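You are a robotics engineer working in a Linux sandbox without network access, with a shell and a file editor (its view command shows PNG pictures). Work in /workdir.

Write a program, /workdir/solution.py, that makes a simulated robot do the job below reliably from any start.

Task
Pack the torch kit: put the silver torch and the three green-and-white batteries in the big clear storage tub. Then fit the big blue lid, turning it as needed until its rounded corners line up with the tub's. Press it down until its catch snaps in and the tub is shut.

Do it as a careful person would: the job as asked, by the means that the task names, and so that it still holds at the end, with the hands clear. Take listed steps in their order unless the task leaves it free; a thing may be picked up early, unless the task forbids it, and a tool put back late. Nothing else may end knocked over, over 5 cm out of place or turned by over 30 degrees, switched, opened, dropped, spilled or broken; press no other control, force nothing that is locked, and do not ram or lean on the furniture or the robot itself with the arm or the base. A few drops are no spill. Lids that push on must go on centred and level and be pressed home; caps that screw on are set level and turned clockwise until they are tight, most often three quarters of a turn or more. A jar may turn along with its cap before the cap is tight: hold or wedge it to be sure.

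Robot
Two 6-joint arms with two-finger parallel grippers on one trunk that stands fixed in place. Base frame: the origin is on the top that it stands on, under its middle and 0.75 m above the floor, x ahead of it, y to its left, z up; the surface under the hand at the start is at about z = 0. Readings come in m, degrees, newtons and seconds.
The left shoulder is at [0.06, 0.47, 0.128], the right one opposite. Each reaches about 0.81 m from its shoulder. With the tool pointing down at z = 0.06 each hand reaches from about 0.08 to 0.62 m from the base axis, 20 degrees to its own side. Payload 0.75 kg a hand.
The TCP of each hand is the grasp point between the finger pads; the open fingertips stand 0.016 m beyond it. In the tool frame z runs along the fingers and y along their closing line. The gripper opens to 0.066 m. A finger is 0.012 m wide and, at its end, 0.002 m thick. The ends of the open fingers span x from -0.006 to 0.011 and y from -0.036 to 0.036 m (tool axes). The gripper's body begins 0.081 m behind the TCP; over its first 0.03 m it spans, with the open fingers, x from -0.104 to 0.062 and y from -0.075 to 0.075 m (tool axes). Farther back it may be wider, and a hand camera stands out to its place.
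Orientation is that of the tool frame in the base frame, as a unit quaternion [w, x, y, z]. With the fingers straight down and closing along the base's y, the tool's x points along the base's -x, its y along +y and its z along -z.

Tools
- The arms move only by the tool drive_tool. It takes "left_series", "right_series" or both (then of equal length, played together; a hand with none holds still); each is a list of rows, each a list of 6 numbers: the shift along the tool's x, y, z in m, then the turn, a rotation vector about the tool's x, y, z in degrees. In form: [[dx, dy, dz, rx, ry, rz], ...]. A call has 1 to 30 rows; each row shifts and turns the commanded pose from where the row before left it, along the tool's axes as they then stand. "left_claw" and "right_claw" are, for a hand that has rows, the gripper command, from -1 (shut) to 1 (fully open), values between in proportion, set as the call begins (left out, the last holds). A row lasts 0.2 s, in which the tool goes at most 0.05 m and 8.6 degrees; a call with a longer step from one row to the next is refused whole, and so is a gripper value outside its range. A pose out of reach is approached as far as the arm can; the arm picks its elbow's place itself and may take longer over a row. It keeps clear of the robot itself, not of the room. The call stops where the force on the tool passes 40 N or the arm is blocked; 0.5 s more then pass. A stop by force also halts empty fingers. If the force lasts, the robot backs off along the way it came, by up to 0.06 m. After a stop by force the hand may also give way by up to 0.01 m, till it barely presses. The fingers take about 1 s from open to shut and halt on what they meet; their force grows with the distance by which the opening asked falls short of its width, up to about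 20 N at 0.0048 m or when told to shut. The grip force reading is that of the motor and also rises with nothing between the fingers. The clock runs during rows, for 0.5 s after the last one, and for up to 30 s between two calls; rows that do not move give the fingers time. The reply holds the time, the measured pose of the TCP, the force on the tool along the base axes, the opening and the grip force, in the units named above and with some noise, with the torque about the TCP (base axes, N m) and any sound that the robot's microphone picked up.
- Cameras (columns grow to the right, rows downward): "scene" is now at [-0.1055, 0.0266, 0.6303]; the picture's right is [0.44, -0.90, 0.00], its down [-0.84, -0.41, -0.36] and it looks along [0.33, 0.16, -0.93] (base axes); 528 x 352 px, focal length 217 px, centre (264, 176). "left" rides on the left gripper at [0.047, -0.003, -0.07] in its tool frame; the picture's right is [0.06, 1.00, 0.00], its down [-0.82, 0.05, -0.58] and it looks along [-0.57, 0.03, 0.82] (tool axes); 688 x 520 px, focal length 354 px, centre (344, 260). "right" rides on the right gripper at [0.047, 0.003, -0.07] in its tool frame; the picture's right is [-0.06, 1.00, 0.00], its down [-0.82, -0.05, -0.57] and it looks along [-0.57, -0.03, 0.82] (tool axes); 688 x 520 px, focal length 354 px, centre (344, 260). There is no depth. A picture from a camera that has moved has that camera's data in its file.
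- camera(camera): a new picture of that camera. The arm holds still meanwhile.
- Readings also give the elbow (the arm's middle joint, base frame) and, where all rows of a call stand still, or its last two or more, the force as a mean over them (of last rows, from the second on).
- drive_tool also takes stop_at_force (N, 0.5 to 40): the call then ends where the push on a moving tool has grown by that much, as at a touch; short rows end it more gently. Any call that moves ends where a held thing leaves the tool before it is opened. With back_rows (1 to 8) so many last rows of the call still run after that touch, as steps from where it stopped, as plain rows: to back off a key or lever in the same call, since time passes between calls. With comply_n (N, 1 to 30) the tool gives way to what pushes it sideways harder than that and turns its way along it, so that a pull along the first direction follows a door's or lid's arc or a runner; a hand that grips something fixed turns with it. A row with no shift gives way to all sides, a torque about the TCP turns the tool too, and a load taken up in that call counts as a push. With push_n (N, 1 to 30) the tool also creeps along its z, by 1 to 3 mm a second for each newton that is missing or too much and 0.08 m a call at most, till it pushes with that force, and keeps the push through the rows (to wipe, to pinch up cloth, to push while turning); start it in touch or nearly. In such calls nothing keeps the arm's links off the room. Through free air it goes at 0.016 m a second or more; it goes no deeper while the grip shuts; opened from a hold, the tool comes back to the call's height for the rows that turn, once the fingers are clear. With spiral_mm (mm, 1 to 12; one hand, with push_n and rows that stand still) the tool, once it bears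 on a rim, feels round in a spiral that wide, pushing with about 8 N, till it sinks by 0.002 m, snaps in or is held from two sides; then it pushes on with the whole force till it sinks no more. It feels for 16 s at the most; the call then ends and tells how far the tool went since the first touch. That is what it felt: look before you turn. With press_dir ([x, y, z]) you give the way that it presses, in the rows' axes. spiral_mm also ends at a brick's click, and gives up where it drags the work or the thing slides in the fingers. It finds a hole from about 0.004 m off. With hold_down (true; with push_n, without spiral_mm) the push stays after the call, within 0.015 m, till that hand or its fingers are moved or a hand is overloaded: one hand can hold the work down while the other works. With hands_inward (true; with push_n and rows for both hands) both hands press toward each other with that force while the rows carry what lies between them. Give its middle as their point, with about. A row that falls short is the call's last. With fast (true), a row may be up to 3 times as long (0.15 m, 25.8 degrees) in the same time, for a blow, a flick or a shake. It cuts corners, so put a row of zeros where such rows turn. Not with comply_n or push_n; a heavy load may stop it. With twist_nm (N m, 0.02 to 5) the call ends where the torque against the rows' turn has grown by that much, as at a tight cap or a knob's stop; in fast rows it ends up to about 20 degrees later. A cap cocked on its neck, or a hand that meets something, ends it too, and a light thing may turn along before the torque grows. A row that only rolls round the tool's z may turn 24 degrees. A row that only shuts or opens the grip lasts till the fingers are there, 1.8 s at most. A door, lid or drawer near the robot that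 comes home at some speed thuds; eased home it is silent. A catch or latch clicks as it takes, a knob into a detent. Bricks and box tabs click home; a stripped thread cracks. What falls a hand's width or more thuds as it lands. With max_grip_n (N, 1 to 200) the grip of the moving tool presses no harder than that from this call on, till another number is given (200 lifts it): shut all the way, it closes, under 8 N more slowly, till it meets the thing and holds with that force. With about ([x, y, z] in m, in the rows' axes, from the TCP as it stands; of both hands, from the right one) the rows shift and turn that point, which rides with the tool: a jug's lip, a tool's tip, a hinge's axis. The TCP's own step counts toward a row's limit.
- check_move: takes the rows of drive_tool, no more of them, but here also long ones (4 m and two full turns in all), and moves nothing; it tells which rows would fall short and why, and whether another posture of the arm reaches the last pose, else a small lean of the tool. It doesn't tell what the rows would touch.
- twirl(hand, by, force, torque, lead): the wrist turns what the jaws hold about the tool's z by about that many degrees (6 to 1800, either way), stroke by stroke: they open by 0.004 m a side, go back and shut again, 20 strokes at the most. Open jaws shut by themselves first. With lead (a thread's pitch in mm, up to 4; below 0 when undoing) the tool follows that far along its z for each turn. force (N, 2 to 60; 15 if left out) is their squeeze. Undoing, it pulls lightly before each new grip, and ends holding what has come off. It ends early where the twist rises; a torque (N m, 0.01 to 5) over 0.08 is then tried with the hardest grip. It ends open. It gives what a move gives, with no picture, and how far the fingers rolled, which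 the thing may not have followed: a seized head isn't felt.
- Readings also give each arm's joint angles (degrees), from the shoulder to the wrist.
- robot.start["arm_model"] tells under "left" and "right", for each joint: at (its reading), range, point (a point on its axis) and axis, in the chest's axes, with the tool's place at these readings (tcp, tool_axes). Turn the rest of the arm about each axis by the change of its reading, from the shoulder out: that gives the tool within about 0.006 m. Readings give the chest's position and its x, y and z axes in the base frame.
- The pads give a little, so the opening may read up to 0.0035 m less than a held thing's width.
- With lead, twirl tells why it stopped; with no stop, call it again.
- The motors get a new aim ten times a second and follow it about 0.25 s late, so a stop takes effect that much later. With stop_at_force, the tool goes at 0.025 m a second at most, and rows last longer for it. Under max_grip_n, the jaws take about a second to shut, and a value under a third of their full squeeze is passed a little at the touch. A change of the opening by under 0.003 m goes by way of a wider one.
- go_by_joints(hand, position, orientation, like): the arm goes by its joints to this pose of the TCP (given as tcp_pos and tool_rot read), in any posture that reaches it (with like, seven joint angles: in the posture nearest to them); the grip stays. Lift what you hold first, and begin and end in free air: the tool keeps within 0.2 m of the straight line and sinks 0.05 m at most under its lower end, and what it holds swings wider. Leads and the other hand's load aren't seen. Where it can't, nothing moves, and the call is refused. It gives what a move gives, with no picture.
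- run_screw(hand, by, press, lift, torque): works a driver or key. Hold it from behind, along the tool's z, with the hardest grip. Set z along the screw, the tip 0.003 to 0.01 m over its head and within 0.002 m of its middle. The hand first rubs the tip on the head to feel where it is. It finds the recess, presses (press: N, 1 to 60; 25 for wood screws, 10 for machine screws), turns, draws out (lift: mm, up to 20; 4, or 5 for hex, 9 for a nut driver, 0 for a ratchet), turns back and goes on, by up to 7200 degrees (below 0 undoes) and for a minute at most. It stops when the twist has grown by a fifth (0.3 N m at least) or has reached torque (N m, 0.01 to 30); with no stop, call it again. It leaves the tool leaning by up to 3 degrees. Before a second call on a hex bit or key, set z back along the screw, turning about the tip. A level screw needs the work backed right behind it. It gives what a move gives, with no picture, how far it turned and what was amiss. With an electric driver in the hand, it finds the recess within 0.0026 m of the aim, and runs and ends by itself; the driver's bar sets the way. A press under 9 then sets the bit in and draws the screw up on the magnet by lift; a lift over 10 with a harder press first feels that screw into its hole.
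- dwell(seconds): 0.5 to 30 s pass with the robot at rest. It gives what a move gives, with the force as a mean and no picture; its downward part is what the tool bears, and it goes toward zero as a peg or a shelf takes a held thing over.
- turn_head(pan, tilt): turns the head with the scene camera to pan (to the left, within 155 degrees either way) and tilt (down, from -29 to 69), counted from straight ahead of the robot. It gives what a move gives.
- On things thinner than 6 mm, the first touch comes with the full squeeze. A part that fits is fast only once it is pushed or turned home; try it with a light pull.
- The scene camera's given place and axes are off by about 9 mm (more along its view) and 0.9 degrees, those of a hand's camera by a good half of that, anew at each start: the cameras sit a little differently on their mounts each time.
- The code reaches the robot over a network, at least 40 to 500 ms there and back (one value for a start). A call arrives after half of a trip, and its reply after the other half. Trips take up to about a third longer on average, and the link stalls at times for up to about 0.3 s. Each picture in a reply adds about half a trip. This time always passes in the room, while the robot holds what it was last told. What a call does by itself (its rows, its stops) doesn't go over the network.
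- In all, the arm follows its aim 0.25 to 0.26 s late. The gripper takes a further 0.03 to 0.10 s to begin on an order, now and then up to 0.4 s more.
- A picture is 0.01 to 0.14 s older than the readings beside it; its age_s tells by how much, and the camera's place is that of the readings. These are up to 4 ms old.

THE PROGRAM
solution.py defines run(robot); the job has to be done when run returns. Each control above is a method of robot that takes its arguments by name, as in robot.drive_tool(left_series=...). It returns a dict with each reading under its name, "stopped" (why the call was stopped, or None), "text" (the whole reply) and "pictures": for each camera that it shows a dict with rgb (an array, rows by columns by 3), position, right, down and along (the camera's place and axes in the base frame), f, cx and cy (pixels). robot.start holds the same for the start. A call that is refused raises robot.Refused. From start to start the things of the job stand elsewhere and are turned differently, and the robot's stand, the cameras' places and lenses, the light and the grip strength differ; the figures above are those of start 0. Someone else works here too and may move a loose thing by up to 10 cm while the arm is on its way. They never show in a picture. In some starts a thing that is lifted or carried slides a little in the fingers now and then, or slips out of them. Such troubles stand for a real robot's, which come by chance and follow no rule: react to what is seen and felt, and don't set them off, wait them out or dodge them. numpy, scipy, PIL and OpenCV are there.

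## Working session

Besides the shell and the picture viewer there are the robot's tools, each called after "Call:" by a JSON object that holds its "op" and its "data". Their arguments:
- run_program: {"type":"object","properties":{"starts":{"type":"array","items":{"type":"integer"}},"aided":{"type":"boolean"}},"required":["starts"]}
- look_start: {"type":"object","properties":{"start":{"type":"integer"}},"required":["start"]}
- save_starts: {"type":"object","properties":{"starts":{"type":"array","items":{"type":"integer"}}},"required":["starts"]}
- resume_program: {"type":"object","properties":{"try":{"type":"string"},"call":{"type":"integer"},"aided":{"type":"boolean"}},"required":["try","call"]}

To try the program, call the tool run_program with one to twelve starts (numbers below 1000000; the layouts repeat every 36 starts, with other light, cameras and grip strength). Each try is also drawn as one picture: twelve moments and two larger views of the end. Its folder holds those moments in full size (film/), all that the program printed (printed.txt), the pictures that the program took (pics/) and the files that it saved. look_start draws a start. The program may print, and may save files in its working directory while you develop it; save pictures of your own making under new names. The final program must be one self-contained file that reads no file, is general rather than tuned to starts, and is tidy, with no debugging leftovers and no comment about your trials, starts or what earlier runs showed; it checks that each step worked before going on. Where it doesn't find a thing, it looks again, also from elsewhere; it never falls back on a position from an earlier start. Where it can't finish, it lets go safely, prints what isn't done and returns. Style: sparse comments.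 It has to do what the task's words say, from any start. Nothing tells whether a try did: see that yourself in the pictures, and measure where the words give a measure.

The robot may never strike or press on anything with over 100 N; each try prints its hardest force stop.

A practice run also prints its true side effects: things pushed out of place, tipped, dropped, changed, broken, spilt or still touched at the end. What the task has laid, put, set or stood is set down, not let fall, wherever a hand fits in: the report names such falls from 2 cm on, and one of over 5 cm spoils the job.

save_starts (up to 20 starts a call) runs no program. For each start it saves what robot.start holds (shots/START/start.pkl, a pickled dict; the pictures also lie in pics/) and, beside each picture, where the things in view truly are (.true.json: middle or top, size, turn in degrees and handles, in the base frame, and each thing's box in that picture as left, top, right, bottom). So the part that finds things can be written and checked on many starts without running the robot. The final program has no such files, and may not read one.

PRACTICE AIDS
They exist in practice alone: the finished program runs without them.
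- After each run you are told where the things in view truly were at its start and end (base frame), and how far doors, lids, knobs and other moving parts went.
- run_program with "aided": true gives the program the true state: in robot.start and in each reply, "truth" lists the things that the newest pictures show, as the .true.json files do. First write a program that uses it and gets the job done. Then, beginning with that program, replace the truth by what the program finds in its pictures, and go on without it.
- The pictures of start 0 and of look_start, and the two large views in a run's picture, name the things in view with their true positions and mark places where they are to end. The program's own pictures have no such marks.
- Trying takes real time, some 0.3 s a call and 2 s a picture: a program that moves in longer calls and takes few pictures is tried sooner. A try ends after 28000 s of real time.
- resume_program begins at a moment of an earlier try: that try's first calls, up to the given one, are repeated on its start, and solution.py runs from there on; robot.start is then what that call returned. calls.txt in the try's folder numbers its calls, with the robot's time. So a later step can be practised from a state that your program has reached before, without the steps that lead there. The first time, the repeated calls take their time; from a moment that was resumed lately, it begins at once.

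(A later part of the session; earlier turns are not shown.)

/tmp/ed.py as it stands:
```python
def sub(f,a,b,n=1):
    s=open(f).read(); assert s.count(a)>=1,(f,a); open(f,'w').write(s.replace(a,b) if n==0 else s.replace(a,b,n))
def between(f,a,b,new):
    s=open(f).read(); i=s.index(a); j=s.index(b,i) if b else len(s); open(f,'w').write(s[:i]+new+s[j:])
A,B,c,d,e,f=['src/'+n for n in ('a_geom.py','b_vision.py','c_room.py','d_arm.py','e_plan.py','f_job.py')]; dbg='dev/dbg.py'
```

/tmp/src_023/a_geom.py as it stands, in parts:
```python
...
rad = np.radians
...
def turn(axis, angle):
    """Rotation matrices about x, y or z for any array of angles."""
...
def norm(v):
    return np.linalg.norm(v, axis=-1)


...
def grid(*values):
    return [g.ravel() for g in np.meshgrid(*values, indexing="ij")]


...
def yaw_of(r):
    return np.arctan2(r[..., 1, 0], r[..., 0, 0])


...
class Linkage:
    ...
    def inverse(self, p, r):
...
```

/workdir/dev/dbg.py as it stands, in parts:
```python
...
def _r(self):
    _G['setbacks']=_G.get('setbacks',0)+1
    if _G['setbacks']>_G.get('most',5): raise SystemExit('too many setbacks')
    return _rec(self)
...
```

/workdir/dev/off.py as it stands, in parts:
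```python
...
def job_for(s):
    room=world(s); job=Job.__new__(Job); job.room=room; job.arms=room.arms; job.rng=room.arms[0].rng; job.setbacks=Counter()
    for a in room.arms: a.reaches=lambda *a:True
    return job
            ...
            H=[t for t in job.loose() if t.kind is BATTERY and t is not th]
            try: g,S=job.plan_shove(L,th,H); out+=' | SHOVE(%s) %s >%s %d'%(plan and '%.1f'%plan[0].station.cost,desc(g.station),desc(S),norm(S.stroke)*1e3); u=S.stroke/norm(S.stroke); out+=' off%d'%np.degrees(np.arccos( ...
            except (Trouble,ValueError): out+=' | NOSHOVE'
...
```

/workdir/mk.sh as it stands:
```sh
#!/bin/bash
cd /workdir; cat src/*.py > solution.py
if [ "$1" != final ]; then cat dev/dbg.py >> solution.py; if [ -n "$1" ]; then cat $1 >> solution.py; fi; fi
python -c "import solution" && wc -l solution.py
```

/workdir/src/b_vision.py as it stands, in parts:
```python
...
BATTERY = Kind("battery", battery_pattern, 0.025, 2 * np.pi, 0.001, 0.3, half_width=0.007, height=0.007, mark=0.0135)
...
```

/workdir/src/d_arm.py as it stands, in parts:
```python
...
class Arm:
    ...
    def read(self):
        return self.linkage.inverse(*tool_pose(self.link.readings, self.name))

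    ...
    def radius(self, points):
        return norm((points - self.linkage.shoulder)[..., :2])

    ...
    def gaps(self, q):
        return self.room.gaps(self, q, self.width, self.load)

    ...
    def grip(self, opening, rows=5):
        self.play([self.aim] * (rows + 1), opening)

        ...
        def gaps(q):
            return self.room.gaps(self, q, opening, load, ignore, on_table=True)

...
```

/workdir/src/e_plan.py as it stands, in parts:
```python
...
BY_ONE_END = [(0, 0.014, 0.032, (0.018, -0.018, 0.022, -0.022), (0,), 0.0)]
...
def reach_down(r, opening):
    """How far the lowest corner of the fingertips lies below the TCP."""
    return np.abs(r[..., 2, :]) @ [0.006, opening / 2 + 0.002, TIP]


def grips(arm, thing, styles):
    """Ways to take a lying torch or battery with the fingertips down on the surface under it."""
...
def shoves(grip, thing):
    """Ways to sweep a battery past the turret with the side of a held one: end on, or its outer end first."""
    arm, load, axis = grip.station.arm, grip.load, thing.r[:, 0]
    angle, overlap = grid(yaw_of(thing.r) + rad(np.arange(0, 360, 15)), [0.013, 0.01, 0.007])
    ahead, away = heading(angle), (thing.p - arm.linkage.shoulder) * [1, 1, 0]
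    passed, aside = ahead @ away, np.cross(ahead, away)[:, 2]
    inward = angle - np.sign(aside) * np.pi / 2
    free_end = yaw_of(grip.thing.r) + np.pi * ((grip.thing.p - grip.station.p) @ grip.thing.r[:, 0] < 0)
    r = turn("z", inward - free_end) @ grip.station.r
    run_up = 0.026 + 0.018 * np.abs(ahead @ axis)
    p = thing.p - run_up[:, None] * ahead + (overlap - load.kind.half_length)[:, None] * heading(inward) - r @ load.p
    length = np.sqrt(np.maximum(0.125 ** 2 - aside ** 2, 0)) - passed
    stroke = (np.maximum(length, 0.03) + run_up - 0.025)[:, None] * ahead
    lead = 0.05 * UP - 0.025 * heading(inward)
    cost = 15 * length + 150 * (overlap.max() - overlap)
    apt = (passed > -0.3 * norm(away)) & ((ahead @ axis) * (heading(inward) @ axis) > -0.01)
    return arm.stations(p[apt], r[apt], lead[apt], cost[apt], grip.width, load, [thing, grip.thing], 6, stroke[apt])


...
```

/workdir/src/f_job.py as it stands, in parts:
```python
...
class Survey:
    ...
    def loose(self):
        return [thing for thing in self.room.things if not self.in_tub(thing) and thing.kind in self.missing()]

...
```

```bash
cd /workdir && cat > /tmp/t.py <<'E'
exec(open('dev/off.py').read().split("if __name__")[0])
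for s in (5,35,1):
    job=job_for(s); L=job.arms[0]; B=sorted([t for t in job.loose() if t.kind is BATTERY],key=lambda t:L.radius(t.p)); th=B[0]
    job.room.things=B
    G=[g for H in B[1:] for g in grips(L,H,BY_ONE_END)]
    print(s,len(G),sorted({(round(g.thing.p[0]*1e3),round(np.degrees(np.arcsin(g.station.r[:,2]@(g.thing.p-g.station.p)*0+g.station.r[:2,2]@((g.thing.p-g.station.p)[:2]/norm((g.thing.p-g.station.p)[:2])))))) for g in G}))
    log=[]
    def st(p,r,lead,cost,opening,load,ignore,keep,stroke):
      for i in range(len(p)):
        sh=np.vstack([np.linspace(0,w,5) for w in (lead[i],stroke[i])]); g=job.room.gaps(L,L.linkage.inverse(p[i]+sh,r[i]),opening,load,ignore,on_table=True).min(0)
        log.append((g.min(),np.degrees(np.arctan2(stroke[i,1],stroke[i,0])),norm(stroke[i]),np.degrees(np.arccos(-r[0,2,2])),g))
      return []
    L.stations=st
    for g in G: shoves(g,th)
    seen=set()
    for l in sorted(log,key=lambda l:-l[0]):
        if round(l[1]) not in seen: seen.add(round(l[1])); print('  %.3f dir %d %.3f lean %d'%l[:4],l[4])
E
python /tmp/t.py
```

```text
5 30 [(96, 49), (96, 56), (145, -49), (145, -42), (145, -35), (145, -28), (145, -21), (145, -14), (145, -7), (145, 0), (145, 7), (145, 14), (145, 21), (145, 28)]
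  -0.006 dir 21 0.047 lean 49 [-0.003  0.009 -0.006  0.023  0.091  0.034  0.005  0.002]
  -0.006 dir 37 0.050 lean 27 [-0.006  0.021 -0.004  0.06   0.09   0.099  0.009  0.02 ]
  -0.011 dir 52 0.059 lean 7 [ 0.136  0.038 -0.011  0.091  0.061  0.106  0.022  0.021]
  -0.018 dir 7 0.044 lean 56 [ 0.001  0.006 -0.018  0.009  0.118  0.014  0.001  0.001]
  -0.024 dir -68 0.045 lean 14 [ 0.004  0.002 -0.01   0.08   0.089  0.198 -0.024 -0.024]
  -0.025 dir -113 0.113 lean 0 [ 0.114  0.038 -0.017  0.093  0.026  0.108  0.018 -0.025]
  -0.026 dir -52 0.036 lean 14 [ 0.053  0.    -0.022  0.08   0.104  0.222 -0.026 -0.026]
  -0.028 dir -82 0.060 lean 7 [ 0.13   0.038 -0.009  0.091  0.032  0.169  0.017 -0.028]
  -0.028 dir -97 0.082 lean 7 [ 0.082  0.034 -0.026  0.088  0.045  0.141  0.007 -0.028]
  -0.031 dir -7 0.040 lean 56 [ 0.006  0.009 -0.031  0.009  0.152  0.023  0.002  0.001]
  -0.031 dir -37 0.031 lean 14 [ 0.102  0.006 -0.031  0.08   0.102  0.223 -0.021 -0.018]
35 54 [(125, -49), (125, -42), (125, -35), (125, -28), (125, -21), (125, -14), (125, -7), (125, 0), (125, 7), (125, 14), (125, 21), (125, 28), (125, 35), (125, 42)]
  -0.001 dir -4 0.066 lean 14 [ 0.16   0.038 -0.001  0.088  0.232  0.053  0.017  0.017]
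  -0.002 dir 11 0.090 lean 14 [ 0.16   0.038  0.002  0.088  0.197  0.059  0.021 -0.002]
  -0.010 dir 25 0.119 lean 14 [ 0.154  0.038 -0.005  0.088  0.167  0.055  0.017 -0.01 ]
  -0.036 dir -94 0.057 lean 42 [ 0.003  0.014 -0.036  0.036  0.098  0.142 -0.018 -0.005]
  -0.049 dir -79 0.055 lean 42 [ 0.011  0.005 -0.049  0.036  0.112  0.171 -0.02  -0.003]
1 66 [(309, -49), (309, -42), (309, -35), (309, -28), (309, -21), (309, -14), (309, -7), (309, 0), (309, 7), (309, 14), (309, 21), (309, 28), (309, 35), (309, 42)]
  0.006 dir -22 0.094 lean 35 [0.243 0.038 0.006 0.037 0.292 0.038 0.013 0.062]
  0.006 dir 8 0.141 lean 35 [0.231 0.038 0.006 0.037 0.192 0.007 0.008 0.007]
  0.001 dir -172 0.092 lean 21 [0.181 0.038 0.001 0.073 0.243 0.002 0.008 0.056]
  0.001 dir -6 0.116 lean 35 [0.232 0.038 0.002 0.037 0.241 0.001 0.01  0.039]
  -0.000 dir -37 0.077 lean 35 [ 0.232  0.038 -0.     0.037  0.34   0.051  0.005  0.08 ]
  -0.002 dir -157 0.079 lean 27 [ 0.202  0.038 -0.002  0.056  0.217 -0.002  0.002  0.043]
  -0.008 dir -51 0.064 lean 35 [ 0.216  0.038 -0.008  0.037  0.346  0.081 -0.003  0.092]
  -0.014 dir -142 0.068 lean 35 [ 0.21   0.038 -0.014  0.037  0.182  0.009 -0.008  0.03 ]
  -0.018 dir -67 0.053 lean 35 [ 0.009  0.018 -0.018  0.049  0.341  0.11  -0.008  0.101]
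  -0.030 dir -82 0.045 lean 35 [ 0.029  0.012 -0.03   0.049  0.332  0.14  -0.008  0.107]
  -0.030 dir -127 0.060 lean 42 [-0.004  0.014 -0.03   0.036  0.156  0.051 -0.015  0.023]
  -0.047 dir -112 0.054 lean 42 [ 0.009  0.012 -0.047  0.036  0.14   0.065 -0.017  0.028]
```

```bash
cd /workdir && sed -i 's/for s in (5,35,1)/for s in (35,5)/; s/^    seen=set()/    [print("  %.3f dir %d %.3f lean %d"%l[:4],l[4]) for l in sorted(log,key=lambda l:-l[4][2]) if abs(l[1]-(-4 if s==35 else -68))<1.5][:0] if 0 else [print("  %.3f dir %d %.3f lean %d"%l[:4],l[4]) for l in [l for l in sorted(log,key=lambda l:-l[4][2]) if abs(l[1]-(-4 if s==35 else -68))<1.5][:40:3]]; continue\n    seen=set()/' /tmp/t.py && python /tmp/t.py
```

```text
35 54 [(125, -49), (125, -42), (125, -35), (125, -28), (125, -21), (125, -14), (125, -7), (125, 0), (125, 7), (125, 14), (125, 21), (125, 28), (125, 35), (125, 42)]
  -0.035 dir -4 0.066 lean 42 [-0.035  0.012  0.016  0.036  0.235  0.045  0.017  0.017]
  -0.035 dir -4 0.066 lean 42 [-0.035  0.012  0.013  0.036  0.235  0.048  0.017  0.017]
  -0.034 dir -4 0.066 lean 27 [-0.034  0.021  0.01   0.06   0.233  0.094  0.017  0.017]
  -0.034 dir -4 0.066 lean 35 [-0.034  0.017  0.008  0.049  0.234  0.074  0.011  0.011]
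  -0.035 dir -4 0.066 lean 42 [-0.035  0.013  0.007  0.036  0.234  0.052  0.011  0.011]
  -0.034 dir -4 0.066 lean 27 [-0.034  0.021  0.004  0.06   0.233  0.098  0.011  0.011]
  -0.034 dir -4 0.066 lean 21 [-0.034  0.019  0.002  0.071  0.232  0.109 -0.004  0.014]
  -0.034 dir -4 0.066 lean 21 [-0.034  0.016 -0.001  0.071  0.232  0.112 -0.007  0.011]
  -0.034 dir -4 0.066 lean 21 [-0.034  0.015 -0.002  0.071  0.232  0.113 -0.008  0.014]
  -0.034 dir -4 0.066 lean 21 [-0.034  0.013 -0.005  0.071  0.232  0.116 -0.011  0.011]
  -0.034 dir -4 0.066 lean 14 [-0.034  0.    -0.007  0.08   0.231  0.121 -0.026  0.011]
  -0.008 dir -4 0.066 lean 14 [ 0.151  0.038 -0.008  0.088  0.231  0.06   0.014  0.014]
  -0.034 dir -4 0.066 lean 14 [-0.034 -0.003 -0.011  0.08   0.231  0.125 -0.03   0.011]
  -0.041 dir -4 0.066 lean 7 [-0.033 -0.014 -0.011  0.088  0.23   0.129 -0.041  0.014]
5 30 [(96, 49), (96, 56), (145, -49), (145, -42), (145, -35), (145, -28), (145, -21), (145, -14), (145, -7), (145, 0), (145, 7), (145, 14), (145, 21), (145, 28)]
  -0.061 dir -68 0.045 lean 56 [-0.022  0.001  0.015  0.009 -0.032  0.227  0.021 -0.061]
  -0.066 dir -68 0.045 lean 49 [-0.02   0.007  0.012  0.023 -0.015  0.222  0.018 -0.066]
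  -0.067 dir -68 0.045 lean 49 [-0.02   0.007  0.01   0.023 -0.012  0.22   0.015 -0.067]
  -0.067 dir -68 0.045 lean 56 [-0.022  0.002  0.007  0.009 -0.023  0.223  0.015 -0.067]
  -0.047 dir -68 0.045 lean 21 [-0.004  0.023  0.002  0.071  0.061  0.205  0.001 -0.047]
  -0.045 dir -68 0.045 lean 21 [-0.004  0.02  -0.001  0.071  0.064  0.204 -0.002 -0.045]
  -0.043 dir -68 0.045 lean 21 [-0.003  0.017 -0.004  0.071  0.066  0.203 -0.005 -0.043]
  -0.026 dir -68 0.045 lean 14 [ 0.003  0.004 -0.007  0.08   0.086  0.199 -0.021 -0.026]
  -0.024 dir -68 0.045 lean 14 [ 0.004  0.002 -0.01   0.08   0.089  0.198 -0.024 -0.024]
  -0.062 dir -68 0.045 lean 7 [ 0.129  0.038 -0.011  0.091  0.04   0.197  0.017 -0.062]
  -0.028 dir -68 0.045 lean 14 [ 0.004 -0.002 -0.014  0.08   0.093  0.196 -0.028 -0.022]
  -0.042 dir -68 0.045 lean 7 [ 0.012 -0.015 -0.017  0.088  0.106  0.193 -0.042 -0.022]
  -0.066 dir -68 0.045 lean 7 [ 0.12   0.035 -0.018  0.091  0.047  0.194  0.011 -0.066]
  -0.067 dir -68 0.045 lean 7 [ 0.116  0.032 -0.02   0.091  0.05   0.193  0.008 -0.067]
```

```bash
cd /workdir && cat > /tmp/t2.py <<'E'
exec(open('dev/off.py').read().split("if __name__")[0])
for s in (35,5,1):
    job=job_for(s); L=job.arms[0]; B=sorted([t for t in job.loose() if t.kind is BATTERY],key=lambda t:L.radius(t.p)); th=B[0]
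    job.room.things=B; print(np.degrees(L.linkage.low),np.degrees(L.linkage.high))
    for H in B[1:]:
        G=grips(L,H,BY_ONE_END); out=set()
        for g in G:
            u=(g.thing.p-g.station.p)*[1,1,0]; u/=norm(u); out.add((int(np.sign(u@g.station.r[:,0])),round(np.degrees(np.arcsin(u@g.station.r[:,2])))))
        print(s,H.p,sorted(out))
E
python /tmp/t2.py
```

```text
[-171.987  -89.782   30.    -172.037   15.    -172.044] [172.013  78.218 163.766 171.963 122.977 171.956]
35 [0.154 0.421 0.007] []
35 [0.125 0.225 0.007] [(-1, -28), (-1, -21), (-1, -14), (-1, -7), (-1, 0), (-1, 7), (-1, 14), (-1, 21), (-1, 28), (-1, 35), (-1, 42), (1, -49), (1, -42), (1, -35), (1, -28), (1, -21), (1, -14), (1, -7), (1, 0), (1, 7), (1, 14)]
[-171.996  -89.757   30.    -172.033   15.    -172.046] [172.004  78.243 163.769 171.967 122.969 171.954]
5 [0.096 0.374 0.007] [(-1, 49), (-1, 56)]
5 [0.145 0.337 0.007] [(-1, -21), (-1, -14), (-1, 7), (-1, 14), (-1, 21), (-1, 28), (1, -49), (1, -42), (1, -35), (1, -28), (1, -21), (1, -14), (1, -7), (1, 0), (1, 7)]
[-172.011  -89.803   30.    -171.963   15.    -172.041] [171.989  78.197 163.816 172.037 122.964 171.959]
1 [0.184 0.393 0.007] []
1 [0.309 0.468 0.007] [(-1, -42), (-1, -35), (-1, -28), (-1, -21), (-1, -14), (-1, -7), (-1, 0), (-1, 7), (-1, 14), (-1, 21), (-1, 28), (-1, 35), (-1, 42), (1, -49), (1, -42), (1, -35), (1, -28), (1, -21), (1, -14), (1, -7), (1, 0), (1, 7), (1, 14), (1, 21), (1, 28), (1, 35)]
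```

```bash
cd /workdir && python - <<'E'
exec(open('/tmp/ed.py').read())
sub(e,"    angle, overlap = grid(yaw_of(thing.r) + rad(np.arange(0, 360, 15)), [0.013, 0.01, 0.007])","    angle, overlap, spin = grid(yaw_of(thing.r) + rad(np.arange(0, 360, 15)), [0.013, 0.008], rad([0, -18, 18]))")
sub(e,"""    r = turn("z", inward - free_end) @ grip.station.r""","""    r = turn("z", inward) @ turn("x", spin) @ turn("z", -free_end) @ grip.station.r""")
sub(e,"""    length = np.sqrt(np.maximum(0.125""","""    p[:, 2] = reach_down(r, grip.width + 0.007)
    length = np.sqrt(np.maximum(0.125""")
sub(e,"cost = 15 * length + 150 * (overlap.max() - overlap)","cost = 15 * length + 150 * (overlap.max() - overlap) + 6 * spin ** 2")
sub('dev/off.py',"np.arccos(abs(u@th.r[:,0]))","np.arccos(min(1,abs(u@th.r[:,0])))")
E
./mk.sh; (python dev/off.py 1 4 5  > /tmp/o1 2>&1 &  python dev/off.py 13 25 35 > /tmp/o2 2>&1; wait; cat /tmp/o1 /tmp/o2)
```

```text
1782 solution.py
 1 | l c0.4 e125 l14 r14 > c0.5 e78 l 1 r 1 | SHOVE(None) l c0.5 e139 l27 r 0 >l c5.0 e125 l32 r18 92 off0 | l c2.4 e116 l31 r24 > c1.0 e80 l11 r 2 | l c1.2 e118 l31 r24 > c0.9 e81 l24 r12 | l c0.2 e130 l14 r 0 > c0.8 e81 l16 r 8 | LID r c0.2 e122 l35 r 8 > c0.5 e62 l35 r 8 18s
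 4 | l c0.2 e124 l 7 r 0 > c0.5 e74 l 7 r 2 | SHOVE(None) l c1.0 e95 l35 r 0 >l c1.1 e122 l35 r 0 60 off45 | l c1.2 e120 l28 r 6 > c1.4 e64 l17 r 6 | l c0.4 e121 l 0 r 0 > c0.8 e69 l11 r11 | l c0.7 e132 l19 r18 > c2.1 e68 l21 r20 | LID r c0.3 e126 l35 r 8 > c0.3 e76 l35 r 8 18s
 5 | l c0.2 e119 l 7 r 0 > c0.6 e69 l 7 r 2 | SHOVE(None) l c1.1 e113 l27 r 0 >l c3.0 e124 l32 r18 58 off0 | l c3.7 e115 l41 r24 > c1.4 e76 l20 r 6 | l c3.9 e128 l24 r24 > c0.4 e67 l11 r 8 | l c0.3 e129 l 9 r 6 > c1.3 e66 l16 r14 | LID r c0.9 e106 l29 r 8 > c1.1 e82 l29 r 8 14s
13 | l c0.7 e130 l22 r21 > c0.5 e59 l 7 r 0 | SHOVE(None) l c0.6 e115 l27 r 0 >l c1.4 e124 l27 r 0 87 off0 | l c0.9 e125 l21 r 6 > c0.8 e76 l22 r 9 | l c0.3 e127 l 9 r 6 > c0.8 e67 l 7 r 0 | l c0.2 e119 l 7 r 0 > c1.5 e61 l19 r13 | LID r c0.2 e126 l35 r 8 > c0.3 e76 l35 r 8 27s
25 | l c0.2 e118 l 7 r 0 > c0.5 e77 l 7 r 3 | SHOVE(None) l c0.4 e119 l27 r 0 >l c0.8 e124 l27 r 0 54 off44 | l c1.4 e116 l32 r18 > c1.7 e79 l25 r14 | l c0.7 e124 l21 r 6 > c0.8 e71 l21 r 2 | l c0.2 e126 l 7 r 0 > c0.7 e63 l 7 r 1 | LID r c0.3 e143 l35 r 8 > c0.6 e79 l35 r 8 22s
35 | l c0.3 e109 l 9 r 7 > c0.5 e64 l 7 r 1 | SHOVE(5.1) l c3.7 e151 l42 r 0 >l c3.9 e119 l45 r18 66 off90 | SHOVE(None) l c0.8 e123 l27 r 0 >l c1.0 e125 l27 r 0 53 off0 | l c1.7 e116 l36 r12 > c1.8 e66 l17 r 6 | l c1.5 e122 l24 r24 > c0.8 e67 l15 r14 | l c0.3 e125 l 7 r 0 > c1.7 e53 l 7 r 2 | LID r c0.2 e122 l35 r 8 > c0.3 e73 l35 r 8 20s
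```

```bash
cd /workdir && sed -i "s/_G.get('most',5)/_G.get('most',7)/" dev/dbg.py && ./mk.sh
```

```text
1782 solution.py
```

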